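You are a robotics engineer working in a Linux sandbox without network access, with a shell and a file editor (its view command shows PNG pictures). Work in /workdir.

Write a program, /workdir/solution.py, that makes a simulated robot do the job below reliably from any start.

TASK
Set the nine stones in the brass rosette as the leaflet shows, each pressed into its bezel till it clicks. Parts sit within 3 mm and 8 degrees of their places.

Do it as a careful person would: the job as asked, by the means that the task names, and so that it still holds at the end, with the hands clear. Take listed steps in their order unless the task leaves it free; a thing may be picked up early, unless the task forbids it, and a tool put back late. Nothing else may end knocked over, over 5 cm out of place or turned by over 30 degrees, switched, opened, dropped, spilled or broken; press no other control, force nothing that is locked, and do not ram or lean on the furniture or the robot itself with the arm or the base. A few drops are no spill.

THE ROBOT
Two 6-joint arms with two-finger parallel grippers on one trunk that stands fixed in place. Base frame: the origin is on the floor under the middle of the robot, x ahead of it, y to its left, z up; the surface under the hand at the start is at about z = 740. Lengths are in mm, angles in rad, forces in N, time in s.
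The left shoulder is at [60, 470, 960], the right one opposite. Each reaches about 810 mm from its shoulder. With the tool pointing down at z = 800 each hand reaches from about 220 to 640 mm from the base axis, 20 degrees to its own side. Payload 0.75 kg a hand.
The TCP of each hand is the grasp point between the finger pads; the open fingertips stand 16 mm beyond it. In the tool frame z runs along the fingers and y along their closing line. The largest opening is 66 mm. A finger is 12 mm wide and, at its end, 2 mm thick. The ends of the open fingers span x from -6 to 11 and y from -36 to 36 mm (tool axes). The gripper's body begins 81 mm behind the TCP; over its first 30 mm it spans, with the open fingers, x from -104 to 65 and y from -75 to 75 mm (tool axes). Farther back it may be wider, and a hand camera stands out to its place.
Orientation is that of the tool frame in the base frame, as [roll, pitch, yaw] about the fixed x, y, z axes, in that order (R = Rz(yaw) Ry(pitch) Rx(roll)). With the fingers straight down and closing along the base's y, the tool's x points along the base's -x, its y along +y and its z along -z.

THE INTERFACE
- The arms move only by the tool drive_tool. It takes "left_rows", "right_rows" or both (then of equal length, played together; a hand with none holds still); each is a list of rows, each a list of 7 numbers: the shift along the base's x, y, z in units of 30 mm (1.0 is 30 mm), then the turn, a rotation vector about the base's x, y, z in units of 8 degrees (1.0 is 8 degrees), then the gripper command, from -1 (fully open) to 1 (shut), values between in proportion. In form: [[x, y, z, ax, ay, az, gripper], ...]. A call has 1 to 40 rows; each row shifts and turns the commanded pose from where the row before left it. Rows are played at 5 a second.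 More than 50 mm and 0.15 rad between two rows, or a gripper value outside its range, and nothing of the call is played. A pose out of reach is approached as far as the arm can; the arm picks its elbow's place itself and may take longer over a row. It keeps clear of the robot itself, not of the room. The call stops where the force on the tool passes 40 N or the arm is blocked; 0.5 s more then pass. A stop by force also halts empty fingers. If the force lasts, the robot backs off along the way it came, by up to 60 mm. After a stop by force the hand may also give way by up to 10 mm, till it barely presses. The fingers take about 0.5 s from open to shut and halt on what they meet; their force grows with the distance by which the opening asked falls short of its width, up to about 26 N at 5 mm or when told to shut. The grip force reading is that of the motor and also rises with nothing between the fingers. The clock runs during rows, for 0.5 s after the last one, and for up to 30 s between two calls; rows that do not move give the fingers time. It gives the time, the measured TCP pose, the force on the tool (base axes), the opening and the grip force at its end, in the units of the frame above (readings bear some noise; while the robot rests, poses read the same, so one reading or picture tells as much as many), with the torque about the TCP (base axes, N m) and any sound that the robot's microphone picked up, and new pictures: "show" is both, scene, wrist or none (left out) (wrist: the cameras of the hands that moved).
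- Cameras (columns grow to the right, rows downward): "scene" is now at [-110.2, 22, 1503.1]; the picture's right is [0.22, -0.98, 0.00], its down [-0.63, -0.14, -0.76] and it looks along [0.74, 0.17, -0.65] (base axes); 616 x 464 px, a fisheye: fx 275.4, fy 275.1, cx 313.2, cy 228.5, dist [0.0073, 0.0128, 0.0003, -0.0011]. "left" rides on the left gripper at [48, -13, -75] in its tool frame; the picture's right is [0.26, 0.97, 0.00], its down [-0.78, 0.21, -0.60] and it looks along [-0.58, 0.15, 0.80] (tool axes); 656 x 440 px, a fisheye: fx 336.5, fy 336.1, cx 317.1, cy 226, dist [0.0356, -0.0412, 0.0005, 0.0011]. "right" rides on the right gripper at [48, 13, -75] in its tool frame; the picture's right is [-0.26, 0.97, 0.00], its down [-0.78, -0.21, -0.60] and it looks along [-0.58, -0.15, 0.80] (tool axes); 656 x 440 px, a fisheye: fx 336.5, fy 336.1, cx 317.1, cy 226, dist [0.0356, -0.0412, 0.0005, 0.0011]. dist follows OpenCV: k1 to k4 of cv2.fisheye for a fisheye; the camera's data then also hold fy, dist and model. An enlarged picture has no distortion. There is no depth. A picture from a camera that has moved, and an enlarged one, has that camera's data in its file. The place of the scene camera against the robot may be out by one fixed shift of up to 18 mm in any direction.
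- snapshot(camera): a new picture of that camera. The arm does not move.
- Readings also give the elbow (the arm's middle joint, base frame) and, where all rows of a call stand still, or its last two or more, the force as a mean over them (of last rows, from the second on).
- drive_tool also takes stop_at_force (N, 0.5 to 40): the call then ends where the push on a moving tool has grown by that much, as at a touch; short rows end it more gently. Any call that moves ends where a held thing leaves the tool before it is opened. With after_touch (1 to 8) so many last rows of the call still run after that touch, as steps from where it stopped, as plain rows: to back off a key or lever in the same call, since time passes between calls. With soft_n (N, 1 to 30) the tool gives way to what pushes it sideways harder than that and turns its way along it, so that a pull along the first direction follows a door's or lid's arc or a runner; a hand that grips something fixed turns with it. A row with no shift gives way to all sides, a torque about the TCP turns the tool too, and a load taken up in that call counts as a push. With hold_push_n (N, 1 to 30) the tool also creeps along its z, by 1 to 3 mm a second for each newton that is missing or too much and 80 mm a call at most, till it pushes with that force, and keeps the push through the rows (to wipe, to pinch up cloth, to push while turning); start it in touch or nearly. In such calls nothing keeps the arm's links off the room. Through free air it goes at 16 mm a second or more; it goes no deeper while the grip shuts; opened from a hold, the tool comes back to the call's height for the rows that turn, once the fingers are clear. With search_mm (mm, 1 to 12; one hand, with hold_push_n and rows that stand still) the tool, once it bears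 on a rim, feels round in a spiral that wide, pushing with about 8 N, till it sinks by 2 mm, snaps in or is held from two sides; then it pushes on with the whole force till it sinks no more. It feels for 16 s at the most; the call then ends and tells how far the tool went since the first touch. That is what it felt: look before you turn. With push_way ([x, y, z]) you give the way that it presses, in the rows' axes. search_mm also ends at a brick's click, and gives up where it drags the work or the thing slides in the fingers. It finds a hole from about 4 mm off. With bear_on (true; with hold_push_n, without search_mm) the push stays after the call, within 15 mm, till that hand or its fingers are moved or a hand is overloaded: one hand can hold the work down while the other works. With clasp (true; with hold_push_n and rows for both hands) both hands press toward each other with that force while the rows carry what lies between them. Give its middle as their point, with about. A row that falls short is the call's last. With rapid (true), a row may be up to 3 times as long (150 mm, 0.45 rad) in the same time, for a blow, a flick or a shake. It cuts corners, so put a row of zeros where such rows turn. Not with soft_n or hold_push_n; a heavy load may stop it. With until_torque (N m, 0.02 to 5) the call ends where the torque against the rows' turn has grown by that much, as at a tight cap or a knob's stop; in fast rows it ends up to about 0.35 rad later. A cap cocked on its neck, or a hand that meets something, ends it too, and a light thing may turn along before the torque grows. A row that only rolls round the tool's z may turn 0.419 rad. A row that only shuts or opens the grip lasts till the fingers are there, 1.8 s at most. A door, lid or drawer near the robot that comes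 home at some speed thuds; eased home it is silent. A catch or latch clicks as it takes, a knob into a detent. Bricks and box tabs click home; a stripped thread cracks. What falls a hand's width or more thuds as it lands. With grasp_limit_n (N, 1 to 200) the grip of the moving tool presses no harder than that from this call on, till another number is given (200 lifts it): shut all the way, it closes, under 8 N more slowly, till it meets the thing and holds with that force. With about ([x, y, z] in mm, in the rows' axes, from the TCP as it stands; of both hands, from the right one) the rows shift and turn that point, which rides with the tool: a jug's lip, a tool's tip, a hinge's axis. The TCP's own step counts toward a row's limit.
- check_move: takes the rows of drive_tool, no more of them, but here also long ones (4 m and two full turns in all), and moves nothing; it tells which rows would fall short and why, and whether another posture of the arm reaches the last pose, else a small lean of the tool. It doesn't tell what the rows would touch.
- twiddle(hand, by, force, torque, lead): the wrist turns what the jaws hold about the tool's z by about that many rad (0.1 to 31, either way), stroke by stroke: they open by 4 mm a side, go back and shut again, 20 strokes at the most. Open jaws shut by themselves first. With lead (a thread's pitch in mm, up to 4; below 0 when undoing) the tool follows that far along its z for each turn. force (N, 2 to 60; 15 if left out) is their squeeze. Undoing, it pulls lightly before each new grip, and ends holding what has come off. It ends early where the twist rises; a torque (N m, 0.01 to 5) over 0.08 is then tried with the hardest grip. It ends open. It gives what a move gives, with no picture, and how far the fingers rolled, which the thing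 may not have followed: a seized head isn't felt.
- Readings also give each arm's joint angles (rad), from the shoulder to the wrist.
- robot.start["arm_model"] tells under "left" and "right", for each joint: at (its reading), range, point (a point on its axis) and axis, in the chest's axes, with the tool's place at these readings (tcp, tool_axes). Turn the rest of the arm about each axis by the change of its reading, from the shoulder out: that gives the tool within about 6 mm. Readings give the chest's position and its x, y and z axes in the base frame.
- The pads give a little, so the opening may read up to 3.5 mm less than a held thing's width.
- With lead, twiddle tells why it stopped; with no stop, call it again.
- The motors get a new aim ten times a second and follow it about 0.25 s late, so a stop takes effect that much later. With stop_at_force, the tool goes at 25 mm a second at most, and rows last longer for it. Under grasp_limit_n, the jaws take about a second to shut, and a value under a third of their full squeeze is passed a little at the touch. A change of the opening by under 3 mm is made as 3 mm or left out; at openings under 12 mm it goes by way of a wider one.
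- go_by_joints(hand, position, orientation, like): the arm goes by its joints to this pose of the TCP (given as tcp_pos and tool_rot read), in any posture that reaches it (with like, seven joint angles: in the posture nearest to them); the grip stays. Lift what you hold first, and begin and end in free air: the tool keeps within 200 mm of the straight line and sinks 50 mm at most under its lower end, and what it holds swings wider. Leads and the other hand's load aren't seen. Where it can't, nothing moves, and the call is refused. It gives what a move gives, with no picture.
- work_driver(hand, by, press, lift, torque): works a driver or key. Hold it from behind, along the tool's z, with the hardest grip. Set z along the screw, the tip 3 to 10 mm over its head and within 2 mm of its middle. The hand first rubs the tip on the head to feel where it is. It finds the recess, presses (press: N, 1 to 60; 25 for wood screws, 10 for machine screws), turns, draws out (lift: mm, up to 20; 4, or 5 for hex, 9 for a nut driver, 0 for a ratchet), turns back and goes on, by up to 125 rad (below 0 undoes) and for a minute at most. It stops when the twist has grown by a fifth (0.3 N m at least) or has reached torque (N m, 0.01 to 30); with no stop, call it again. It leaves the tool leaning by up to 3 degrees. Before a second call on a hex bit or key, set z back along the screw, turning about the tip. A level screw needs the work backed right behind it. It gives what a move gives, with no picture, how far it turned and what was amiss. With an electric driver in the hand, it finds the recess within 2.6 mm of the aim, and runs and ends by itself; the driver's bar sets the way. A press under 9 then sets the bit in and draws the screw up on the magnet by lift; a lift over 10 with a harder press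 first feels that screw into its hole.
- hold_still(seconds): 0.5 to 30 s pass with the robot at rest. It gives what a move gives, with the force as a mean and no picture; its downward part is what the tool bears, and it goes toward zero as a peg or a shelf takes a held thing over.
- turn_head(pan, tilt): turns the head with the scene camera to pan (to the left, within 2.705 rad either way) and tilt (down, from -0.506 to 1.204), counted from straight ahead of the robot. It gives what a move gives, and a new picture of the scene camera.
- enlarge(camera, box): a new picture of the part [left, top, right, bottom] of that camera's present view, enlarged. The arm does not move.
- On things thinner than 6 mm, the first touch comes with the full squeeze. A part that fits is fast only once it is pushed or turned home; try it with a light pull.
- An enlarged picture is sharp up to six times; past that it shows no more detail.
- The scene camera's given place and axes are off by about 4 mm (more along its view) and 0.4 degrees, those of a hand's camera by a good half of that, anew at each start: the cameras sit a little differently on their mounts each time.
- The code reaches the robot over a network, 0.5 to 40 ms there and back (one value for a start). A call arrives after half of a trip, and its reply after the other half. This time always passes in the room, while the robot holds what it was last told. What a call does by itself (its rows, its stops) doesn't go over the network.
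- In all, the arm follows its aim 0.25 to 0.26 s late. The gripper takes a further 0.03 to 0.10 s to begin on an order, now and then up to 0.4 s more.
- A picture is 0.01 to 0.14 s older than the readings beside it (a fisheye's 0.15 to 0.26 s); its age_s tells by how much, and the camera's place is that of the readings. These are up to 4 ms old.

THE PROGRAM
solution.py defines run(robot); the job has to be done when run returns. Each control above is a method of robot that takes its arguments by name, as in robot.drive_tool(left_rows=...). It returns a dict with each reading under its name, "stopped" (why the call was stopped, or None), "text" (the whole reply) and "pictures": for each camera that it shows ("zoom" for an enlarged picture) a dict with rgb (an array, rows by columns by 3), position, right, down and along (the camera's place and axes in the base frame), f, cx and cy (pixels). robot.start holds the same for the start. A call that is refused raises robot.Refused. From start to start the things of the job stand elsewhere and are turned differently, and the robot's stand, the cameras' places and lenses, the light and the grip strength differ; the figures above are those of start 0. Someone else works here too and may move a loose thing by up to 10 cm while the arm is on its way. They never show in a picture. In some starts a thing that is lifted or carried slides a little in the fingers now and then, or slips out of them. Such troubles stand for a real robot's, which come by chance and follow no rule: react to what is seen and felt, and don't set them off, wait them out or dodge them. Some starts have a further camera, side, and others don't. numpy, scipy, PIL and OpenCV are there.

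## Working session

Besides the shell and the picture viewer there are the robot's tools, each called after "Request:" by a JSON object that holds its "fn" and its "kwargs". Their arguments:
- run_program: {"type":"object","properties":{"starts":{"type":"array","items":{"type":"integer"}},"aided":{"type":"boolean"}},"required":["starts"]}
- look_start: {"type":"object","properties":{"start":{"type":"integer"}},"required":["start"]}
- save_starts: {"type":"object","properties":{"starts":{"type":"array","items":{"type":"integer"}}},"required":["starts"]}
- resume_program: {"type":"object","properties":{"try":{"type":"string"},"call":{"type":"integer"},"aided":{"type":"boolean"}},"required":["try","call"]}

Start 0 reads:
clock: 0.0
left_tcp_pos: [374.4, 182.4, 989.5]
left_tool_rot: [3.131, -0.012, 3.138]
left_contact_force: [0.5, -0.6, 0.3]
left_moment: [0.02, -0.03, -0.03]
left_width: 66.0
left_grip_force: 0.1
left_joint angles: [0.74, 0.253, 0.0, 1.473, 0.002, 1.433, 0.735]
left_elbow: [158.0, 379.8, 1235.1]
right_tcp_pos: [277.5, -78.4, 1071.7]
right_tool_rot: [-3.129, -0.009, -3.135]
right_contact_force: [0.1, 0.3, -0.4]
right_moment: [-0.01, 0.0, 0.0]
right_width: 66.0
right_grip_force: 0.1
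right_joint angles: [1.063, 0.335, 0.0, 1.077, 0.002, 1.745, 1.056]
right_elbow: [135.1, -335.1, 1224.0]
chest position: [0.0, 0.2, 960.1]
chest axes: [[1.0, -0.0002, 0.0], [0.0002, 1.0, 0.0], [0.0, 0.0, 1.0]]
head pan, tilt: [0.223, 0.707]
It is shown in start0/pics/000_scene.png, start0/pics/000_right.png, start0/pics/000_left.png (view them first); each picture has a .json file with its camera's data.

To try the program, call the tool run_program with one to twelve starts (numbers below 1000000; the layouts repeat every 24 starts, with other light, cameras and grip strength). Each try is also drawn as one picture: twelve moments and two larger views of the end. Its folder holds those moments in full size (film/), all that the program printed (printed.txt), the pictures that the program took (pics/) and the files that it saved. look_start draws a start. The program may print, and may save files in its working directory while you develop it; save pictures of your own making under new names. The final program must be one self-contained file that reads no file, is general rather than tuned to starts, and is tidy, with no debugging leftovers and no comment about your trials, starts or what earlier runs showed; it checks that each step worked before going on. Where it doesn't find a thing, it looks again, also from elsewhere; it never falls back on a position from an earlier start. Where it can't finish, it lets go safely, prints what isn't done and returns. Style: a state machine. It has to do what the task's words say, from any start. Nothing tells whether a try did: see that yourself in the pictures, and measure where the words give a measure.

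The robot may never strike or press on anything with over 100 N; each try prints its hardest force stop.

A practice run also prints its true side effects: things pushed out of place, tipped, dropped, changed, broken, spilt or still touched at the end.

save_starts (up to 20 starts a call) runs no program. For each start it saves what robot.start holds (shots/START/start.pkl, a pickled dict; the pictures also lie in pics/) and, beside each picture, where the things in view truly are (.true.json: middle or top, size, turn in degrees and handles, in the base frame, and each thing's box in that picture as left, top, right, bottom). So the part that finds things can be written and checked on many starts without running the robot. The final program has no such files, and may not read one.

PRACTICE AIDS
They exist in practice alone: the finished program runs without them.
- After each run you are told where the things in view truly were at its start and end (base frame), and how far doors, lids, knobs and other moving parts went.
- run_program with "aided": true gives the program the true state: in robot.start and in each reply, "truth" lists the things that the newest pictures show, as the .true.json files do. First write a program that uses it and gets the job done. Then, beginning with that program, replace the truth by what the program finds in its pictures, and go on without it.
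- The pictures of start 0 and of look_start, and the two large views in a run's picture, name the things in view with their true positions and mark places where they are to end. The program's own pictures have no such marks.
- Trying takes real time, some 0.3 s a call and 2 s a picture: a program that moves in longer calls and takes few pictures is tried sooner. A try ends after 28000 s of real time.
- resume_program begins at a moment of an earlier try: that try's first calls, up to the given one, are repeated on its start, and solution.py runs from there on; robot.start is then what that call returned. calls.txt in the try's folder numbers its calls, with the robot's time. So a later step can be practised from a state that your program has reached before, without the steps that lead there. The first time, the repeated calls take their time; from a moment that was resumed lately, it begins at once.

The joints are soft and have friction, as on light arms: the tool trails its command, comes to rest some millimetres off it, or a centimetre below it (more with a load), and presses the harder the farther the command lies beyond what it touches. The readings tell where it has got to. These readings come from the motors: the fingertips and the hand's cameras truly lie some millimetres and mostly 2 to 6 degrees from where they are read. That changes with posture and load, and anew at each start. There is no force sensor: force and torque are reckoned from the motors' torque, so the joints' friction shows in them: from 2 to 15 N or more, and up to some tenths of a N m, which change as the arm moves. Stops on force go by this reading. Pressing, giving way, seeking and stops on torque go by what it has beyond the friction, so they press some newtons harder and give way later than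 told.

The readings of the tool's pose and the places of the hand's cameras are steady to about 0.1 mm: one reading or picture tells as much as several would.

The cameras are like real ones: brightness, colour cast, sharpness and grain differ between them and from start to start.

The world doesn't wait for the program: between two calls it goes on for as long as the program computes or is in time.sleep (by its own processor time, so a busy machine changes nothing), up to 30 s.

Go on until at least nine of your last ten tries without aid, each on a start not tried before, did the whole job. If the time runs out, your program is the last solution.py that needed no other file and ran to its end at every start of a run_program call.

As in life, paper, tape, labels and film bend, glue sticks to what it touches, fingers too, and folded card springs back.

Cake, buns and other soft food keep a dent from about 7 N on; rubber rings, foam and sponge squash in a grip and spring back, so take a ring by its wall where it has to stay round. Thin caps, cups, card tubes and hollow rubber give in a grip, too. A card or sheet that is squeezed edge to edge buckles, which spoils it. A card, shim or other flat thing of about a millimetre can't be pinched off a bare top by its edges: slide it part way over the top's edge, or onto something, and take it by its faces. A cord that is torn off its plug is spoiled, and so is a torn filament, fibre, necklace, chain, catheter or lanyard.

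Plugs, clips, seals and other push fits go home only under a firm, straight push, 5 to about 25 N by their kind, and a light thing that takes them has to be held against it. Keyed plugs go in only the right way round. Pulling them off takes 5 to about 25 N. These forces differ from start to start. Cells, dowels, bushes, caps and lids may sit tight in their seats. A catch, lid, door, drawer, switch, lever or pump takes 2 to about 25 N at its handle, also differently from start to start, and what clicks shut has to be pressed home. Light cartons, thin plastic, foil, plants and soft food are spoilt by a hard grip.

```bash
cd /workdir; ls -laR . | head -50; cat start0/pics/*.json; nproc; free -g; python3 -V
```

```text
.:
total 16
drwxr-xr-x  4 agent agent 4096 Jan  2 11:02 .
drwxr-xr-x 22 root  root  4096 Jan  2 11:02 ..
drwxr-xr-x  2 agent agent 4096 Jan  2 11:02 pics
drwxr-xr-x  3 agent agent 4096 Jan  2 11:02 start0

./pics:
total 8
drwxr-xr-x 2 agent agent 4096 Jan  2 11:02 .
drwxr-xr-x 4 agent agent 4096 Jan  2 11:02 ..

./start0:
total 12
drwxr-xr-x 3 agent agent 4096 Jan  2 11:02 .
drwxr-xr-x 4 agent agent 4096 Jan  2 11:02 ..
drwxr-xr-x 2 agent agent 4096 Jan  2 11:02 pics

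./start0/pics:
total 1268
drwxr-xr-x 2 agent agent   4096 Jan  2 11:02 .
drwxr-xr-x 3 agent agent   4096 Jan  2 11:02 ..
-rw-r--r-- 1 agent agent    270 Jan  1  1970 000_left.json
-rw-r--r-- 1 agent agent 453659 Jan  1  1970 000_left.png
-rw-r--r-- 1 agent agent    271 Jan  1  1970 000_right.json
-rw-r--r-- 1 agent agent 410126 Jan  1  1970 000_right.png
-rw-r--r-- 1 agent agent    270 Jan  1  1970 000_scene.json
-rw-r--r-- 1 agent agent 408725 Jan  1  1970 000_scene.png
{"position": [327.9, 168.0, 1064.9], "right": [-0.2524, 0.9676, 0.011], "down": [0.783, 0.1975, 0.5898], "along": [0.5686, 0.1575, -0.8075], "f": 336.5, "cx": 317.1, "cy": 226.0, "fy": 336.1, "dist": [0.0356, -0.0412, 0.0005, 0.0011], "model": "fisheye", "age_s": 0.185}{"position": [231.1, -66.0, 1147.4], "right": [0.25, 0.9681, -0.0151], "down": [0.781, -0.1924, 0.5941], "along": [0.5722, -0.1603, -0.8043], "f": 336.5, "cx": 317.1, "cy": 226.0, "fy": 336.1, "dist": [0.0356, -0.0412, 0.0005, 0.0011], "model": "fisheye", "age_s": 0.195}{"position": [-110.2, 22.0, 1503.1], "right": [0.2218, -0.9751, 0.0], "down": [-0.6331, -0.144, -0.7606], "along": [0.7416, 0.1687, -0.6492], "f": 275.4, "cx": 313.2, "cy": 228.5, "fy": 275.1, "dist": [0.0073, 0.0128, 0.0003, -0.0011], "model": "fisheye", "age_s": 0.22}2
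               total        used        free      shared  buff/cache   available
Mem:               3           0           3           0           0           3
Swap:              0           0           0
Python 3.13.15
```

View /workdir/start0/pics/000_scene.png

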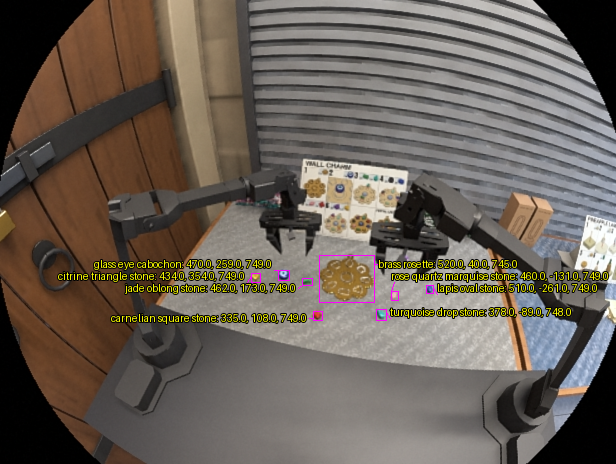

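View /workdir/start0/pics/000_right.png

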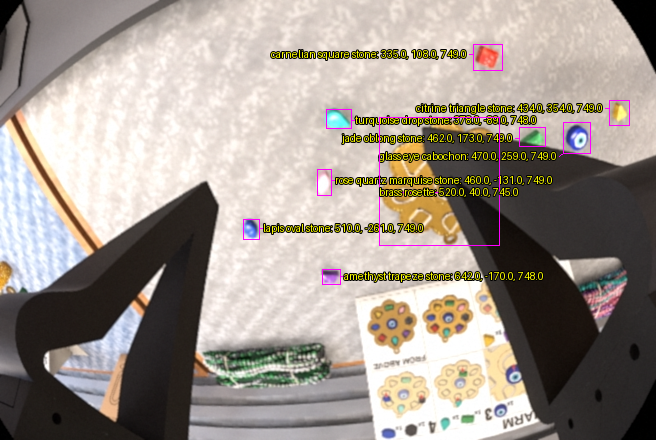

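View /workdir/start0/pics/000_left.png

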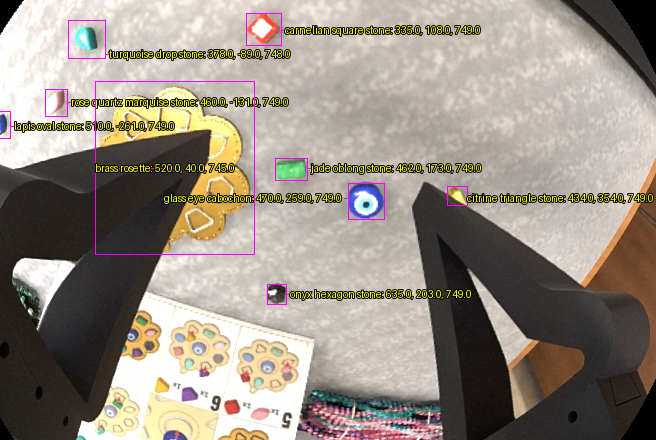

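Request:
{"fn": "save_starts", "kwargs": {"starts": [0,1,2,3,4,5,6,7,8,9,10,11]}}

```text
shots/0: start.pkl, pics/000_scene.true.json, pics/000_right.true.json, pics/000_left.true.json
shots/1: start.pkl, pics/000_scene.true.json, pics/000_right.true.json, pics/000_left.true.json, pics/000_side.true.json
shots/2: start.pkl, pics/000_scene.true.json, pics/000_right.true.json, pics/000_left.true.json, pics/000_side.true.json
shots/3: start.pkl, pics/000_scene.true.json, pics/000_right.true.json, pics/000_left.true.json
shots/4: start.pkl, pics/000_scene.true.json, pics/000_right.true.json, pics/000_left.true.json
shots/5: start.pkl, pics/000_scene.true.json, pics/000_right.true.json, pics/000_left.true.json, pics/000_side.true.json
shots/6: start.pkl, pics/000_scene.true.json, pics/000_right.true.json, pics/000_left.true.json, pics/000_side.true.json
shots/7: start.pkl, pics/000_scene.true.json, pics/000_right.true.json, pics/000_left.true.json
shots/8: start.pkl, pics/000_scene.true.json, pics/000_right.true.json, pics/000_left.true.json
shots/9: start.pkl, pics/000_scene.true.json, pics/000_right.true.json, pics/000_left.true.json, pics/000_side.true.json
shots/10: start.pkl, pics/000_scene.true.json, pics/000_right.true.json, pics/000_left.true.json, pics/000_side.true.json
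shots/11: start.pkl, pics/000_scene.true.json, pics/000_right.true.json, pics/000_left.true.json
```

Request:
{"fn": "look_start", "kwargs": {"start": 1}}

```text
clock: 0.0
left_tcp_pos: [351.2, 226.0, 1066.6]
left_tool_rot: [3.133, -0.014, 3.14]
left_contact_force: [0.3, -0.5, 1.2]
left_moment: [0.02, -0.05, 0.0]
left_width: 65.9
left_grip_force: 0.1
left_joint angles: [0.696, 0.08, 0.0, 1.449, 0.002, 1.628, 0.695]
left_elbow: [124.0, 416.1, 1253.9]
right_tcp_pos: [281.4, -63.5, 1063.2]
right_tool_rot: [-3.126, -0.009, -3.138]
right_contact_force: [0.6, 0.4, -0.1]
right_moment: [-0.02, 0.01, 0.0]
right_width: 65.9
right_grip_force: 0.0
right_joint angles: [1.072, 0.394, 0.0, 1.012, 0.0, 1.752, 1.066]
right_elbow: [142.1, -319.9, 1214.0]
chest position: [-0.2, 0.0, 960.0]
chest axes: [[1.0, 0.0, 0.0], [0.0, 1.0, 0.0], [0.0, 0.0, 1.0]]
head pan, tilt: [-0.087, 0.785]
pictures: runs/002_start1/pics/000_scene.png, runs/002_start1/pics/000_right.png, runs/002_start1/pics/000_left.png, runs/002_start1/pics/000_side.png
```

```bash
cd /workdir; ls shots/0 shots/0/pics; for f in shots/0/pics/*.true.json; do echo $f; cat $f; echo; done; python3 -c "
import pickle
d=pickle.load(open('shots/0/start.pkl','rb'))
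for k,v in d.items():
    if k=='pictures':
        for c,p in v.items(): print(c,{a:(b.shape if hasattr(b,'shape') else b) for a,b in p.items()})
    else: print(k,repr(v))
"; pip list 2>/dev/null
```

```text
shots/0:
pics
start.pkl

shots/0/pics:
000_left.json
000_left.png
000_left.true.json
000_right.json
000_right.png
000_right.true.json
000_scene.json
000_scene.png
000_scene.true.json
shots/0/pics/000_left.true.json
{"time_s": 0.0, "things": [{"name": "turquoise drop stone", "centre": [378.0, -89.0, 748.0], "size": [22.0, 32.0, 17.0], "yaw": -37.0, "tilt": 0, "foot_top_z": [740.0, 757.0], "box": [68, 20, 105, 58]}, {"name": "carnelian square stone", "centre": [335.0, 108.0, 749.0], "size": [28.0, 28.0, 17.0], "yaw": 18.0, "tilt": 0, "foot_top_z": [740.0, 757.0], "box": [246, 13, 281, 45]}, {"name": "lapis oval stone", "centre": [510.0, -261.0, 749.0], "size": [30.0, 20.0, 17.0], "yaw": 2.0, "tilt": 0, "foot_top_z": [740.0, 757.0], "box": [-9, 111, 10, 138]}, {"name": "citrine triangle stone", "centre": [434.0, 354.0, 749.0], "size": [27.0, 27.0, 17.0], "yaw": 7.0, "tilt": 0, "foot_top_z": [740.0, 757.0], "box": [447, 186, 467, 205]}, {"name": "jade oblong stone", "centre": [462.0, 173.0, 749.0], "size": [30.0, 16.0, 17.0], "yaw": -63.0, "tilt": 0, "foot_top_z": [740.0, 757.0], "box": [275, 158, 307, 180]}, {"name": "rose quartz marquise stone", "centre": [460.0, -131.0, 749.0], "size": [25.0, 25.0, 17.0], "yaw": 110.0, "tilt": 0, "foot_top_z": [740.0, 757.0], "box": [45, 89, 67, 116]}, {"name": "onyx hexagon stone", "centre": [635.0, 203.0, 749.0], "size": [23.0, 27.0, 17.0], "yaw": 42.0, "tilt": 0, "foot_top_z": [740.0, 757.0], "box": [267, 284, 286, 304]}, {"name": "amethyst trapeze stone", "centre": [642.0, -170.0, 748.0], "size": [28.0, 28.0, 17.0], "yaw": 26.0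, "tilt": 0, "foot_top_z": [740.0, 757.0]}, {"name": "glass eye cabochon", "centre": [470.0, 259.0, 749.0], "size": [37.0, 37.0, 17.0], "yaw": 70.0, "tilt": 0, "foot_top_z": [740.0, 757.0], "box": [348, 183, 384, 219]}, {"name": "brass rosette", "centre": [520.0, 40.0, 745.0], "size": [196.0, 216.0, 10.0], "yaw": -90.0, "tilt": 0, "foot_top_z": [740.0, 750.0], "box": [95, 81, 254, 254]}]}
shots/0/pics/000_right.true.json
{"time_s": 0.0, "things": [{"name": "turquoise drop stone", "centre": [378.0, -89.0, 748.0], "size": [22.0, 32.0, 17.0], "yaw": -37.0, "tilt": 0, "foot_top_z": [740.0, 757.0], "box": [326, 109, 351, 128]}, {"name": "carnelian square stone", "centre": [335.0, 108.0, 749.0], "size": [28.0, 28.0, 17.0], "yaw": 18.0, "tilt": 0, "foot_top_z": [740.0, 757.0], "box": [473, 44, 502, 70]}, {"name": "lapis oval stone", "centre": [510.0, -261.0, 749.0], "size": [30.0, 20.0, 17.0], "yaw": 2.0, "tilt": 0, "foot_top_z": [740.0, 757.0], "box": [243, 219, 259, 239]}, {"name": "citrine triangle stone", "centre": [434.0, 354.0, 749.0], "size": [27.0, 27.0, 17.0], "yaw": 7.0, "tilt": 0, "foot_top_z": [740.0, 757.0], "box": [609, 100, 629, 125]}, {"name": "jade oblong stone", "centre": [462.0, 173.0, 749.0], "size": [30.0, 16.0, 17.0], "yaw": -63.0, "tilt": 0, "foot_top_z": [740.0, 757.0], "box": [519, 127, 545, 146]}, {"name": "rose quartz marquise stone", "centre": [460.0, -131.0, 749.0], "size": [25.0, 25.0, 17.0], "yaw": 110.0, "tilt": 0, "foot_top_z": [740.0, 757.0], "box": [317, 169, 331, 195]}, {"name": "onyx hexagon stone", "centre": [635.0, 203.0, 749.0], "size": [23.0, 27.0, 17.0], "yaw": 42.0, "tilt": 0, "foot_top_z": [740.0, 757.0]}, {"name": "amethyst trapeze stone", "centre": [642.0, -170.0, 748.0], "size": [28.0, 28.0, 17.0], "yaw": 26.0, "tilt": 0, "foot_top_z":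 [740.0, 757.0], "box": [322, 269, 340, 284]}, {"name": "glass eye cabochon", "centre": [470.0, 259.0, 749.0], "size": [37.0, 37.0, 17.0], "yaw": 70.0, "tilt": 0, "foot_top_z": [740.0, 757.0], "box": [563, 122, 590, 153]}, {"name": "brass rosette", "centre": [520.0, 40.0, 745.0], "size": [196.0, 216.0, 10.0], "yaw": -90.0, "tilt": 0, "foot_top_z": [740.0, 750.0], "box": [379, 117, 499, 245]}]}
shots/0/pics/000_scene.true.json
{"time_s": 0.0, "things": [{"name": "turquoise drop stone", "centre": [378.0, -89.0, 748.0], "size": [22.0, 32.0, 17.0], "yaw": -37.0, "tilt": 0, "foot_top_z": [740.0, 757.0], "box": [376, 309, 386, 320]}, {"name": "carnelian square stone", "centre": [335.0, 108.0, 749.0], "size": [28.0, 28.0, 17.0], "yaw": 18.0, "tilt": 0, "foot_top_z": [740.0, 757.0], "box": [313, 311, 322, 320]}, {"name": "lapis oval stone", "centre": [510.0, -261.0, 749.0], "size": [30.0, 20.0, 17.0], "yaw": 2.0, "tilt": 0, "foot_top_z": [740.0, 757.0], "box": [426, 285, 433, 293]}, {"name": "citrine triangle stone", "centre": [434.0, 354.0, 749.0], "size": [27.0, 27.0, 17.0], "yaw": 7.0, "tilt": 0, "foot_top_z": [740.0, 757.0], "box": [251, 273, 260, 282]}, {"name": "jade oblong stone", "centre": [462.0, 173.0, 749.0], "size": [30.0, 16.0, 17.0], "yaw": -63.0, "tilt": 0, "foot_top_z": [740.0, 757.0], "box": [302, 278, 312, 285]}, {"name": "rose quartz marquise stone", "centre": [460.0, -131.0, 749.0], "size": [25.0, 25.0, 17.0], "yaw": 110.0, "tilt": 0, "foot_top_z": [740.0, 757.0], "box": [391, 291, 398, 300]}, {"name": "onyx hexagon stone", "centre": [635.0, 203.0, 749.0], "size": [23.0, 27.0, 17.0], "yaw": 42.0, "tilt": 0, "foot_top_z": [740.0, 757.0]}, {"name": "amethyst trapeze stone", "centre": [642.0, -170.0, 748.0], "size": [28.0, 28.0, 17.0], "yaw": 26.0, "tilt": 0, "foot_top_z":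 [740.0, 757.0]}, {"name": "glass eye cabochon", "centre": [470.0, 259.0, 749.0], "size": [37.0, 37.0, 17.0], "yaw": 70.0, "tilt": 0, "foot_top_z": [740.0, 757.0], "box": [278, 270, 289, 280]}, {"name": "brass rosette", "centre": [520.0, 40.0, 745.0], "size": [196.0, 216.0, 10.0], "yaw": -90.0, "tilt": 0, "foot_top_z": [740.0, 750.0], "box": [319, 255, 374, 302]}]}
stopped None
text 'clock: 0.0\nleft_tcp_pos: [374.4, 182.4, 989.5]\nleft_tool_rot: [3.131, -0.012, 3.138]\nleft_contact_force: [0.5, -0.6, 0.3]\nleft_moment: [0.02, -0.03, -0.03]\nleft_width: 66.0\nleft_grip_force: 0.1\nleft_joint angles: [0.74, 0.253, 0.0, 1.473, 0.002, 1.433, 0.735]\nleft_elbow: [158.0, 379.8, 1235.1]\nright_tcp_pos: [277.5, -78.4, 1071.7]\nright_tool_rot: [-3.129, -0.009, -3.135]\nright_contact_force: [0.1, 0.3, -0.4]\nright_moment: [-0.01, 0.0, 0.0]\nright_width: 66.0\nright_grip_force: 0.1\nright_joint angles: [1.063, 0.335, 0.0, 1.077, 0.002, 1.745, 1.056]\nright_elbow: [135.1, -335.1, 1224.0]\nchest position: [0.0, 0.2, 960.1]\nchest axes: [[1.0, -0.0002, 0.0], [0.0002, 1.0, 0.0], [0.0, 0.0, 1.0]]\nhead pan, tilt: [0.223, 0.707]'
clock 0.0
left_tcp_pos [374.4, 182.4, 989.5]
left_tool_rot [3.131, -0.012, 3.138]
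left_contact_force [0.5, -0.6, 0.3]
left_moment [0.02, -0.03, -0.03]
left_width 66.0
left_grip_force 0.1
left_joint angles [0.74, 0.253, 0.0, 1.473, 0.002, 1.433, 0.735]
left_elbow [158.0, 379.8, 1235.1]
right_tcp_pos [277.5, -78.4, 1071.7]
right_tool_rot [-3.129, -0.009, -3.135]
right_contact_force [0.1, 0.3, -0.4]
right_moment [-0.01, 0.0, 0.0]
right_width 66.0
right_grip_force 0.1
right_joint angles [1.063, 0.335, 0.0, 1.077, 0.002, 1.745, 1.056]
right_elbow [135.1, -335.1, 1224.0]
chest position [0.0, 0.2, 960.1]
chest axes [[1.0, -0.0002, 0.0], [0.0002, 1.0, 0.0], [0.0, 0.0, 1.0]]
head pan, tilt [0.223, 0.707]
scene {'position': (3,), 'right': (3,), 'down': (3,), 'along': (3,), 'f': 275.4, 'cx': 313.2, 'cy': 228.5, 'fy': 275.1, 'dist': (4,), 'model': 'fisheye', 'age_s': 0.22, 'rgb': (464, 616, 3)}
right {'position': (3,), 'right': (3,), 'down': (3,), 'along': (3,), 'f': 336.5, 'cx': 317.1, 'cy': 226.0, 'fy': 336.1, 'dist': (4,), 'model': 'fisheye', 'age_s': 0.195, 'rgb': (440, 656, 3)}
left {'position': (3,), 'right': (3,), 'down': (3,), 'along': (3,), 'f': 336.5, 'cx': 317.1, 'cy': 226.0, 'fy': 336.1, 'dist': (4,), 'model': 'fisheye', 'age_s': 0.185, 'rgb': (440, 656, 3)}
arm_model {'left': {'at': [0.73985, 0.2536, 0.00017, 1.47236, 0.00192, 1.43239, 0.73548], 'range': [[-3.05433, 3.05433], [-1.81514, 1.22173], [0.0, 0.0], [0.03491, 3.10669], [-3.05433, 3.05433], [-1.8326, 2.19911], [-3.05433, 3.05433]], 'point': [[60.0, 470.0, -48.0], [60.0, 470.0, 0.0], [60.0, 470.0, 0.0], [158.2, 380.4, 275.5], [304.1, 247.2, 244.5], [377.1, 180.6, 229.1], [375.7, 181.6, 124.3]], 'axis': [[0.0, 0.0, -1.0], [0.6741, 0.7386, 0.0], [0.0, 0.0, 0.0], [0.6741, 0.7386, 0.0], [-0.7297, 0.666, 0.1546], [0.6739, 0.7388, -0.0019], [0.0137, -0.01, 0.9999]], 'slides': [False, False, False, False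, False, False, False], 'tcp': [374.4, 182.6, 29.4], 'tool_axes': [[-0.9999, 0.0032, 0.0129], [0.0033, 0.9999, 0.0099], [-0.0129, 0.01, -0.9999]]}, 'right': {'at': [1.06308, 0.33441, 0.0, 1.07704, 0.00209, 1.74533, 1.05592], 'range': [[-3.05433, 3.05433], [-1.81514, 1.22173], [0.0, 0.0], [0.03491, 3.10669], [-3.05433, 3.05433], [-1.8326, 2.19911], [-3.05433, 3.05433]], 'point': [[60.0, -470.0, -48.1], [60.0, -470.0, 0.0], [60.0, -470.0, 0.0], [135.2, -334.8, 263.8], [231.2, -162.2, 295.5], [279.2, -76.0, 311.4], [278.3, -77.3, 206.7]], 'axis': [[0.0, 0.0, 1.0], [-0.8738, 0.4862, 0.0], [0.0, 0.0, 0.0], [-0.8738, 0.4862, 0.0], [0.4801, 0.8628, 0.1586], [-0.874, 0.4859, 0.002], [-0.0092, -0.0124, -0.9999]], 'slides': [False, False, False, False, False, False, False], 'tcp': [277.5, -78.4, 111.7], 'tool_axes': [[-0.9999, -0.0066, 0.0085], [-0.0067, 0.9999, -0.0123], [-0.0084, -0.0124, -0.9999]]}}
```

View /workdir/runs/002_start1/pics/000_scene.png

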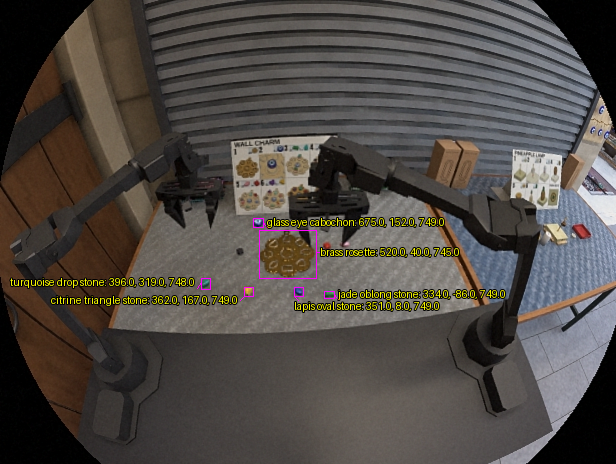

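View /workdir/runs/002_start1/pics/000_side.png

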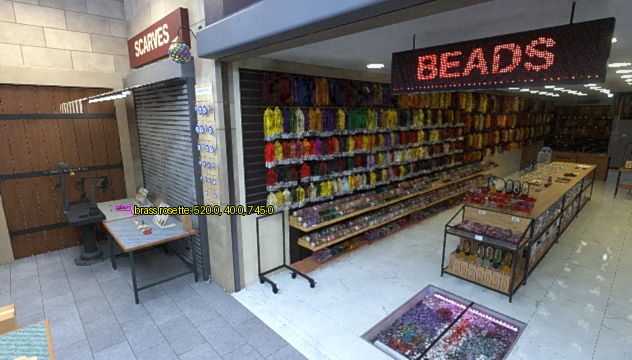

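```bash
cd /workdir; python3 -c "
import json,pickle
for s in range(12):
    t=json.load(open(f'shots/{s}/pics/000_scene.true.json'))
    d=pickle.load(open(f'shots/{s}/start.pkl','rb'))
    print(s, d['left_tcp_pos'], d['right_tcp_pos'], d['head pan, tilt'], d['pictures']['scene']['position'], d['pictures']['scene']['f'], d['pictures']['left']['f'], d['pictures']['left']['rgb'].shape)
    for th in t['things']:
        print('   ',th['name'].ljust(28),th['centre'],th['size'],th['yaw'])
"; python3 -c "import cv2, scipy, numpy, PIL; print(cv2.__version__, scipy.__version__, numpy.__version__)"; python3 -c "import matplotlib; print(matplotlib.__version__)"; python3 -c "import numba"; which gcc g++
```

```text
0 [374.4, 182.4, 989.5] [277.5, -78.4, 1071.7] [0.223, 0.707] [-110.2   22.  1503.1] 275.4 336.5 (440, 656, 3)
    turquoise drop stone         [378.0, -89.0, 748.0] [22.0, 32.0, 17.0] -37.0
    carnelian square stone       [335.0, 108.0, 749.0] [28.0, 28.0, 17.0] 18.0
    lapis oval stone             [510.0, -261.0, 749.0] [30.0, 20.0, 17.0] 2.0
    citrine triangle stone       [434.0, 354.0, 749.0] [27.0, 27.0, 17.0] 7.0
    jade oblong stone            [462.0, 173.0, 749.0] [30.0, 16.0, 17.0] -63.0
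    rose quartz marquise stone   [460.0, -131.0, 749.0] [25.0, 25.0, 17.0] 110.0
    onyx hexagon stone           [635.0, 203.0, 749.0] [23.0, 27.0, 17.0] 42.0
    amethyst trapeze stone       [642.0, -170.0, 748.0] [28.0, 28.0, 17.0] 26.0
    glass eye cabochon           [470.0, 259.0, 749.0] [37.0, 37.0, 17.0] 70.0
    brass rosette                [520.0, 40.0, 745.0] [196.0, 216.0, 10.0] -90.0
1 [351.2, 226.0, 1066.6] [281.4, -63.5, 1063.2] [-0.087, 0.785] [-112.4   -8.4 1495.5] 275.4 336.5 (440, 656, 3)
    turquoise drop stone         [396.0, 319.0, 748.0] [22.0, 32.0, 17.0] 64.0
    carnelian square stone       [532.0, -102.0, 749.0] [28.0, 28.0, 17.0] -113.0
    lapis oval stone             [351.0, 8.0, 749.0] [30.0, 20.0, 17.0] 49.0
    citrine triangle stone       [362.0, 167.0, 749.0] [27.0, 27.0, 17.0] 100.0
    jade oblong stone            [334.0, -86.0, 749.0] [30.0, 16.0, 17.0] 90.0
    rose quartz marquise stone   [533.0, -166.0, 749.0] [25.0, 25.0, 17.0] -145.0
    onyx hexagon stone           [531.0, 209.0, 749.0] [23.0, 27.0, 17.0] -18.0
    amethyst trapeze stone       [630.0, -190.0, 748.0] [28.0, 28.0, 17.0] -9.0
    glass eye cabochon           [675.0, 152.0, 749.0] [37.0, 37.0, 17.0] 0.0
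    brass rosette                [520.0, 40.0, 745.0] [196.0, 216.0, 10.0] -90.0
2 [342.6, 237.8, 997.4] [343.8, -74.9, 1025.8] [-0.209, 0.859] [-118.6  -18.7 1488.7] 275.4 336.5 (440, 656, 3)
    turquoise drop stone         [589.0, 211.0, 748.0] [22.0, 32.0, 17.0] 29.0
    carnelian square stone       [549.0, -218.0, 749.0] [28.0, 28.0, 17.0] 141.0
    lapis oval stone             [314.0, -258.0, 749.0] [30.0, 20.0, 17.0] 38.0
    citrine triangle stone       [633.0, 153.0, 749.0] [27.0, 27.0, 17.0] -21.0
    jade oblong stone            [541.0, 151.0, 749.0] [30.0, 16.0, 17.0] -148.0
    rose quartz marquise stone   [667.0, -198.0, 749.0] [25.0, 25.0, 17.0] 30.0
    onyx hexagon stone           [439.0, 164.0, 749.0] [23.0, 27.0, 17.0] -144.0
    amethyst trapeze stone       [488.0, -336.0, 748.0] [28.0, 28.0, 17.0] -78.0
    glass eye cabochon           [551.0, 93.0, 749.0] [37.0, 37.0, 17.0] 127.0
    brass rosette                [520.0, -60.0, 745.0] [196.0, 216.0, 10.0] -90.0
3 [373.8, 297.7, 1061.5] [345.5, -68.3, 1003.7] [0.316, 0.925] [-125.5   26.6 1482.8] 275.4 336.5 (440, 656, 3)
    turquoise drop stone         [534.0, 259.0, 748.0] [22.0, 32.0, 17.0] -17.0
    carnelian square stone       [418.0, -112.0, 749.0] [28.0, 28.0, 17.0] 8.0
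    lapis oval stone             [416.0, -9.0, 749.0] [30.0, 20.0, 17.0] -83.0
    jade oblong stone            [454.0, 207.0, 749.0] [30.0, 16.0, 17.0] 7.0
    rose quartz marquise stone   [602.0, -194.0, 749.0] [25.0, 25.0, 17.0] 33.0
    onyx hexagon stone           [459.0, 155.0, 749.0] [23.0, 27.0, 17.0] 8.0
    amethyst trapeze stone       [491.0, -188.0, 748.0] [28.0, 28.0, 17.0] 157.0
    glass eye cabochon           [361.0, 61.0, 749.0] [37.0, 37.0, 17.0] 176.0
    brass rosette                [570.0, -10.0, 745.0] [196.0, 216.0, 10.0] -90.0
4 [325.4, 135.7, 989.5] [377.6, -176.1, 980.8] [-0.007, 0.565] [-1.0140e+02 -8.0000e-01  1.5176e+03] 275.4 336.5 (440, 656, 3)
    turquoise drop stone         [326.0, 115.0, 748.0] [22.0, 32.0, 17.0] 81.0
    carnelian square stone       [645.0, -229.0, 749.0] [28.0, 28.0, 17.0] 37.0
    lapis oval stone             [554.0, -242.0, 749.0] [30.0, 20.0, 17.0] 164.0
    citrine triangle stone       [462.0, 329.0, 749.0] [27.0, 27.0, 17.0] 70.0
    jade oblong stone            [561.0, 138.0, 749.0] [30.0, 16.0, 17.0] -165.0
    rose quartz marquise stone   [318.0, -222.0, 749.0] [25.0, 25.0, 17.0] -76.0
    onyx hexagon stone           [505.0, 146.0, 749.0] [23.0, 27.0, 17.0] 176.0
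    amethyst trapeze stone       [365.0, -169.0, 748.0] [28.0, 28.0, 17.0] -116.0
    glass eye cabochon           [389.0, 51.0, 749.0] [37.0, 37.0, 17.0] -131.0
    brass rosette                [570.0, -10.0, 745.0] [196.0, 216.0, 10.0] -90.0
5 [415.0, 353.2, 974.2] [287.2, -18.7, 1035.1] [-0.023, 0.778] [-111.7   -2.1 1496.2] 275.4 336.5 (440, 656, 3)
    turquoise drop stone         [392.0, 311.0, 748.0] [22.0, 32.0, 17.0] 118.0
    carnelian square stone       [555.0, -127.0, 749.0] [28.0, 28.0, 17.0] 23.0
    lapis oval stone             [570.0, -236.0, 749.0] [30.0, 20.0, 17.0] 38.0
    citrine triangle stone       [352.0, 159.0, 749.0] [27.0, 27.0, 17.0] 29.0
    jade oblong stone            [485.0, 327.0, 749.0] [30.0, 16.0, 17.0] 149.0
    rose quartz marquise stone   [321.0, -125.0, 749.0] [25.0, 25.0, 17.0] 164.0
    onyx hexagon stone           [439.0, 188.0, 749.0] [23.0, 27.0, 17.0] -72.0
    amethyst trapeze stone       [629.0, -109.0, 748.0] [28.0, 28.0, 17.0] 6.0
    glass eye cabochon           [340.0, 64.0, 749.0] [37.0, 37.0, 17.0] -85.0
    brass rosette                [520.0, 40.0, 745.0] [196.0, 216.0, 10.0] -90.0
6 [367.2, 197.7, 987.1] [333.4, -114.1, 1049.0] [-0.112, 1.058] [-132.1   -8.5 1472.1] 275.4 336.5 (440, 656, 3)
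    turquoise drop stone         [575.0, 224.0, 748.0] [22.0, 32.0, 17.0] 142.0
    carnelian square stone       [231.0, -226.0, 749.0] [28.0, 28.0, 17.0] -109.0
    lapis oval stone             [321.0, -159.0, 749.0] [30.0, 20.0, 17.0] -98.0
    jade oblong stone            [544.0, 108.0, 749.0] [30.0, 16.0, 17.0] 114.0
    rose quartz marquise stone   [596.0, -385.0, 749.0] [25.0, 25.0, 17.0] -156.0
    onyx hexagon stone           [478.0, 94.0, 749.0] [23.0, 27.0, 17.0] 43.0
    amethyst trapeze stone       [389.0, -308.0, 748.0] [28.0, 28.0, 17.0] 20.0
    glass eye cabochon           [368.0, 176.0, 749.0] [37.0, 37.0, 17.0] 132.0
    brass rosette                [520.0, -110.0, 745.0] [196.0, 216.0, 10.0] -90.0
7 [376.6, 309.5, 1017.7] [284.9, -46.1, 1068.4] [-0.354, 0.866] [-122.7  -31.1 1488. ] 275.4 336.5 (440, 656, 3)
    turquoise drop stone         [350.0, 355.0, 748.0] [22.0, 32.0, 17.0] -2.0
    carnelian square stone       [605.0, -103.0, 749.0] [28.0, 28.0, 17.0] 1.0
    lapis oval stone             [491.0, -229.0, 749.0] [30.0, 20.0, 17.0] -159.0
    citrine triangle stone       [469.0, 274.0, 749.0] [27.0, 27.0, 17.0] -45.0
    jade oblong stone            [347.0, 14.0, 749.0] [30.0, 16.0, 17.0] 13.0
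    rose quartz marquise stone   [456.0, 169.0, 749.0] [25.0, 25.0, 17.0] 68.0
    onyx hexagon stone           [619.0, 183.0, 749.0] [23.0, 27.0, 17.0] 97.0
    amethyst trapeze stone       [668.0, 76.0, 748.0] [28.0, 28.0, 17.0] 78.0
    glass eye cabochon           [602.0, 238.0, 749.0] [37.0, 37.0, 17.0] -89.0
    brass rosette                [520.0, 40.0, 745.0] [196.0, 216.0, 10.0] -90.0
8 [283.5, 54.7, 1070.5] [381.3, -245.1, 993.7] [-0.642, 1.058] [-146.6  -45.3 1472.2] 275.4 336.5 (440, 656, 3)
    turquoise drop stone         [496.0, -246.0, 748.0] [22.0, 32.0, 17.0] -87.0
    carnelian square stone       [435.0, -248.0, 749.0] [28.0, 28.0, 17.0] 142.0
    lapis oval stone             [330.0, -29.0, 749.0] [30.0, 20.0, 17.0] 141.0
    citrine triangle stone       [486.0, 103.0, 749.0] [27.0, 27.0, 17.0] -116.0
    jade oblong stone            [381.0, 130.0, 749.0] [30.0, 16.0, 17.0] -120.0
    rose quartz marquise stone   [499.0, -344.0, 749.0] [25.0, 25.0, 17.0] -143.0
    onyx hexagon stone           [588.0, 92.0, 749.0] [23.0, 27.0, 17.0] 56.0
    amethyst trapeze stone       [616.0, -427.0, 748.0] [28.0, 28.0, 17.0] 97.0
    glass eye cabochon           [377.0, -180.0, 749.0] [37.0, 37.0, 17.0] -91.0
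    brass rosette                [520.0, -110.0, 745.0] [196.0, 216.0, 10.0] -90.0
9 [409.4, 236.6, 985.4] [346.6, -62.4, 973.6] [0.119, 0.665] [-106.3   12.  1507.3] 275.4 336.5 (440, 656, 3)
    turquoise drop stone         [488.0, 131.0, 748.0] [22.0, 32.0, 17.0] -154.0
    carnelian square stone       [589.0, -287.0, 749.0] [28.0, 28.0, 17.0] -111.0
    lapis oval stone             [283.0, -176.0, 749.0] [30.0, 20.0, 17.0] -21.0
    citrine triangle stone       [252.0, 27.0, 749.0] [27.0, 27.0, 17.0] 82.0
    jade oblong stone            [350.0, 36.0, 749.0] [30.0, 16.0, 17.0] -54.0
    rose quartz marquise stone   [367.0, -117.0, 749.0] [25.0, 25.0, 17.0] -3.0
    onyx hexagon stone           [543.0, 263.0, 749.0] [23.0, 27.0, 17.0] 87.0
    amethyst trapeze stone       [348.0, -283.0, 748.0] [28.0, 28.0, 17.0] 131.0
    glass eye cabochon           [675.0, 184.0, 749.0] [37.0, 37.0, 17.0] -9.0
    brass rosette                [520.0, -60.0, 745.0] [196.0, 216.0, 10.0] -90.0
10 [311.2, 167.4, 1063.5] [277.5, -79.3, 1056.2] [0.496, 0.934] [-132.2   40.5 1482. ] 275.4 336.5 (440, 656, 3)
    turquoise drop stone         [349.0, -40.0, 748.0] [22.0, 32.0, 17.0] -120.0
    carnelian square stone       [611.0, -141.0, 749.0] [28.0, 28.0, 17.0] -23.0
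    lapis oval stone             [397.0, -176.0, 749.0] [30.0, 20.0, 17.0] 121.0
    citrine triangle stone       [625.0, 306.0, 749.0] [27.0, 27.0, 17.0] -120.0
    jade oblong stone            [676.0, 166.0, 749.0] [30.0, 16.0, 17.0] -133.0
    rose quartz marquise stone   [330.0, 60.0, 749.0] [25.0, 25.0, 17.0] 33.0
    onyx hexagon stone           [356.0, 128.0, 749.0] [23.0, 27.0, 17.0] 98.0
    amethyst trapeze stone       [502.0, -189.0, 748.0] [28.0, 28.0, 17.0] -45.0
    glass eye cabochon           [456.0, 292.0, 749.0] [37.0, 37.0, 17.0] -8.0
    brass rosette                [520.0, 40.0, 745.0] [196.0, 216.0, 10.0] -90.0
11 [348.1, 230.3, 972.0] [284.1, -46.1, 1051.0] [0.363, 0.672] [-112.6   35.9 1506.5] 275.4 336.5 (440, 656, 3)
    turquoise drop stone         [414.0, 275.0, 748.0] [22.0, 32.0, 17.0] -147.0
    carnelian square stone       [367.0, -127.0, 749.0] [28.0, 28.0, 17.0] -158.0
    lapis oval stone             [291.0, 6.0, 749.0] [30.0, 20.0, 17.0] -160.0
    citrine triangle stone       [415.0, 345.0, 749.0] [27.0, 27.0, 17.0] 11.0
    jade oblong stone            [500.0, -105.0, 749.0] [30.0, 16.0, 17.0] 159.0
    rose quartz marquise stone   [573.0, -219.0, 749.0] [25.0, 25.0, 17.0] 32.0
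    onyx hexagon stone           [342.0, 82.0, 749.0] [23.0, 27.0, 17.0] -62.0
    amethyst trapeze stone       [477.0, 200.0, 748.0] [28.0, 28.0, 17.0] -82.0
    glass eye cabochon           [586.0, 240.0, 749.0] [37.0, 37.0, 17.0] 116.0
    brass rosette                [520.0, 40.0, 745.0] [196.0, 216.0, 10.0] -90.0
4.12.0 1.16.1 2.3.5Traceback (most recent call last):
  File "<string>", line 1, in <module>
    import matplotlib; print(matplotlib.__version__)
    ^^^^^^^^^^^^^^^^^
ModuleNotFoundError: No module named 'matplotlib'
Traceback (most recent call last):
  File "<string>", line 1, in <module>
    import numba
ModuleNotFoundError: No module named 'numba'
which: no gcc in (/usr/local/sbin:/usr/local/bin:/usr/sbin:/usr/bin:/sbin:/bin)
which: no g++ in (/usr/local/sbin:/usr/local/bin:/usr/sbin:/usr/bin:/sbin:/bin)
```

```bash
cd /workdir; cat > solution.py <<'EOF'
import numpy as np, pickle, cv2
from scipy.spatial.transform import Rotation as Rot

LOG=[]
def keep(tag,r):
    LOG.append((tag,r)); 
    print(tag, r['text'].replace('\n',' | '))
    return r
def pose(r,h):
    return np.array(r[h+'_tcp_pos'],float), Rot.from_euler('xyz',r[h+'_tool_rot'])
DOWN=Rot.from_matrix(np.diag([-1,1,-1.]))
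def rows(p0,R0,p1,R1,g,n=None):
    d=np.array(p1)-p0; w=(R1*R0.inv()).as_rotvec()
    n=n or int(max(np.linalg.norm(d)/35,np.linalg.norm(w)/0.12))+1
    return [list(d/n/30)+list(w/n/np.radians(8))+[g]]*n
def run(robot):
    r=keep('start',robot.start)
    C={h:pose(r,h) for h in('left','right')}
    def go(h,p,R,g=-1,show='wrist'):
        rr=rows(*C[h],p,R,g)+[[0,0,0,0,0,0,g]]*3
        r=robot.drive_tool(**{h+'_rows':rr},show=show)
        C[h]=(np.array(p,float),R)
        return keep('go %s %s'%(h,p),r)
    go('left',[300,450,1000],DOWN)
    go('right',[300,-450,1000],DOWN)
    r=keep('head',robot.turn_head(pan=0,tilt=0.85))
    keep('z',robot.enlarge(camera='scene',box=[230,110,370,215]))
    keep('z',robot.enlarge(camera='scene',box=[250,190,350,265]))
    keep('z',robot.enlarge(camera='scene',box=[180,150,440,330]))
    go('left',[600,60,950],Rot.from_euler('y',-0.6)*DOWN)
    keep('z',robot.enlarge(camera='left',box=[150,60,480,330]))
    go('left',[440,60,900],DOWN)
    keep('z',robot.enlarge(camera='left',box=[150,100,480,330]))
    go('left',[520,40,820],DOWN)
    go('left',[520,40,790],DOWN)
    go('left',[520,40,790],DOWN,g=1)
    go('left',[520,40,790],DOWN,g=0.2)
    go('left',[470,259,820],DOWN)
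    go('left',[462,173,800],DOWN)
    go('left',[434,354,800],DOWN)
    pickle.dump(LOG,open('log.pkl','wb'))
EOF
```

```text
(no output)
```

Request:
{"fn": "run_program", "kwargs": {"starts": [0], "aided": true}}

```text
start 0: the program ran to its end; ended at 26 s after 17 calls; force stops 0; side effects: none; picture: runs/003_start0/film.png
truly, at the start (base frame, mm): turquoise drop stone middle [378.0, -89.0, 748.0], turned -37.0 degrees; carnelian square stone middle [335.0, 108.0, 749.0], turned 18.0 degrees; lapis oval stone middle [510.0, -261.0, 749.0], turned 2.0 degrees; citrine triangle stone middle [434.0, 354.0, 749.0], turned 7.0 degrees; jade oblong stone middle [462.0, 173.0, 749.0], turned -63.0 degrees; rose quartz marquise stone middle [460.0, -131.0, 749.0], turned 110.0 degrees; onyx hexagon stone middle [635.0, 203.0, 749.0], turned 42.0 degrees; amethyst trapeze stone middle [642.0, -170.0, 748.0], turned 26.0 degrees; glass eye cabochon middle [470.0, 259.0, 749.0], turned 70.0 degrees; brass rosette middle [520.0, 40.0, 745.0], turned -90.0 degrees
truly, at the end (base frame, mm): turquoise drop stone middle [378.0, -89.0, 748.0], turned -37.0 degrees; carnelian square stone middle [335.0, 108.0, 749.0], turned 18.0 degrees; citrine triangle stone middle [434.0, 354.0, 749.0], turned 7.0 degrees; jade oblong stone middle [462.0, 173.0, 749.0], turned -63.0 degrees; rose quartz marquise stone middle [460.0, -131.0, 749.0], turned 110.0 degrees; onyx hexagon stone middle [635.0, 203.0, 749.0], turned 42.0 degrees; glass eye cabochon middle [470.0, 259.0, 749.0], turned 70.0 degrees; brass rosette middle [520.0, 40.0, 745.0], turned -90.0 degrees
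rce: 0.1 | left_joint angles: [0.473, 0.452, 0.0, 1.714, 0.014, 1.002, 0.468] | left_elbow: [224.0, 386.1, 1204.0] | right_tcp_pos: [299.8, -452.2, 1005.5] | right_tool_rot: [3.126, -0.003, 3.14] | right_contact_force: [3.1, 1.3, 2.0] | right_mean force: [2.78, 0.26, 1.4] | right_moment: [0.0, 0.06, -0.02] | right_width: 66.0 | right_grip_force: 0.2 | right_joint angles: [0.059, -0.374, 0.0, 2.131, 0.017, 1.386, 0.058] | right_elbow: [6.1, -472.9, 1261.0] | left joints allow a turn about the tool's z of: [3.491, -2.443] | chest position: [0.0, 0.2, 960.1] | chest axes: [[1.0, 0.0, 0.0], [0.0, 1.0, 0.0], [0.0, 0.0, 1.0]] | head pan, tilt: [0.0, 0.848]
go left [462, 173, 800] clock: 23.9 | left_tcp_pos: [431.8, 186.8, 823.2] | left_tool_rot: [-3.135, -0.012, 3.141] | left_contact_force: [-3.1, 2.7, 1.5] | left_mean force: [-3.5, 2.5, 0.5] | left_moment: [-0.06, -0.09, 0.0] | left_width: 66.0 | left_grip_force: 0.1 | left_joint angles: [0.644, 0.572, 0.0, 1.548, 0.016, 1.026, 0.635] | left_elbow: [230.0, 342.0, 1180.1] | right_tcp_pos: [299.8, -452.2, 1005.5] | right_tool_rot: [3.126, -0.003, 3.14] | right_contact_force: [2.6, 0.6, 1.6] | right_mean force: [2.94, 0.25, 1.29] | right_moment: [-0.01, 0.12, -0.04] | right_width: 66.0 | right_grip_force: 0.1 | right_joint angles: [0.059, -0.374, 0.0, 2.131, 0.017, 1.386, 0.058] | right_elbow: [6.1, -472.9, 1261.0] | left joints allow a turn about the tool's z of: [3.665, -2.269] | chest position: [0.0, 0.2, 960.1] | chest axes: [[1.0, 0.0, 0.0], [0.0, 1.0, 0.0], [0.0, 0.0, 1.0]] | head pan, tilt: [0.0, 0.848]
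go left [434, 354, 800] clock: 26.3 | left_tcp_pos: [403.8, 366.3, 820.8] | left_tool_rot: [-3.135, -0.026, -3.141] | left_contact_force: [3.4, -0.8, -2.3] | left_mean force: [3.8, -1.14, -1.8] | left_moment: [0.05, 0.08, -0.02] | left_width: 66.0 | left_grip_force: 0.1 | left_joint angles: [0.286, 0.305, 0.0, 2.03, 0.017, 0.829, 0.272] | left_elbow: [200.9, 428.8, 1228.1] | right_tcp_pos: [299.8, -452.2, 1005.5] | right_tool_rot: [3.126, -0.003, 3.14] | right_contact_force: [3.0, 0.4, 0.7] | right_mean force: [3.09, 0.33, 1.36] | right_moment: [0.0, 0.06, -0.03] | right_width: 66.0 | right_grip_force: 0.2 | right_joint angles: [0.059, -0.374, 0.0, 2.131, 0.017, 1.386, 0.058] | right_elbow: [6.1, -472.9, 1261.0] | left joints allow a turn about the tool's z of: [3.316, -2.793] | chest position: [0.0, 0.2, 960.1] | chest axes: [[1.0, 0.0, 0.0], [0.0, 1.0, 0.0], [0.0, 0.0, 1.0]] | head pan, tilt: [0.0, 0.848]
```

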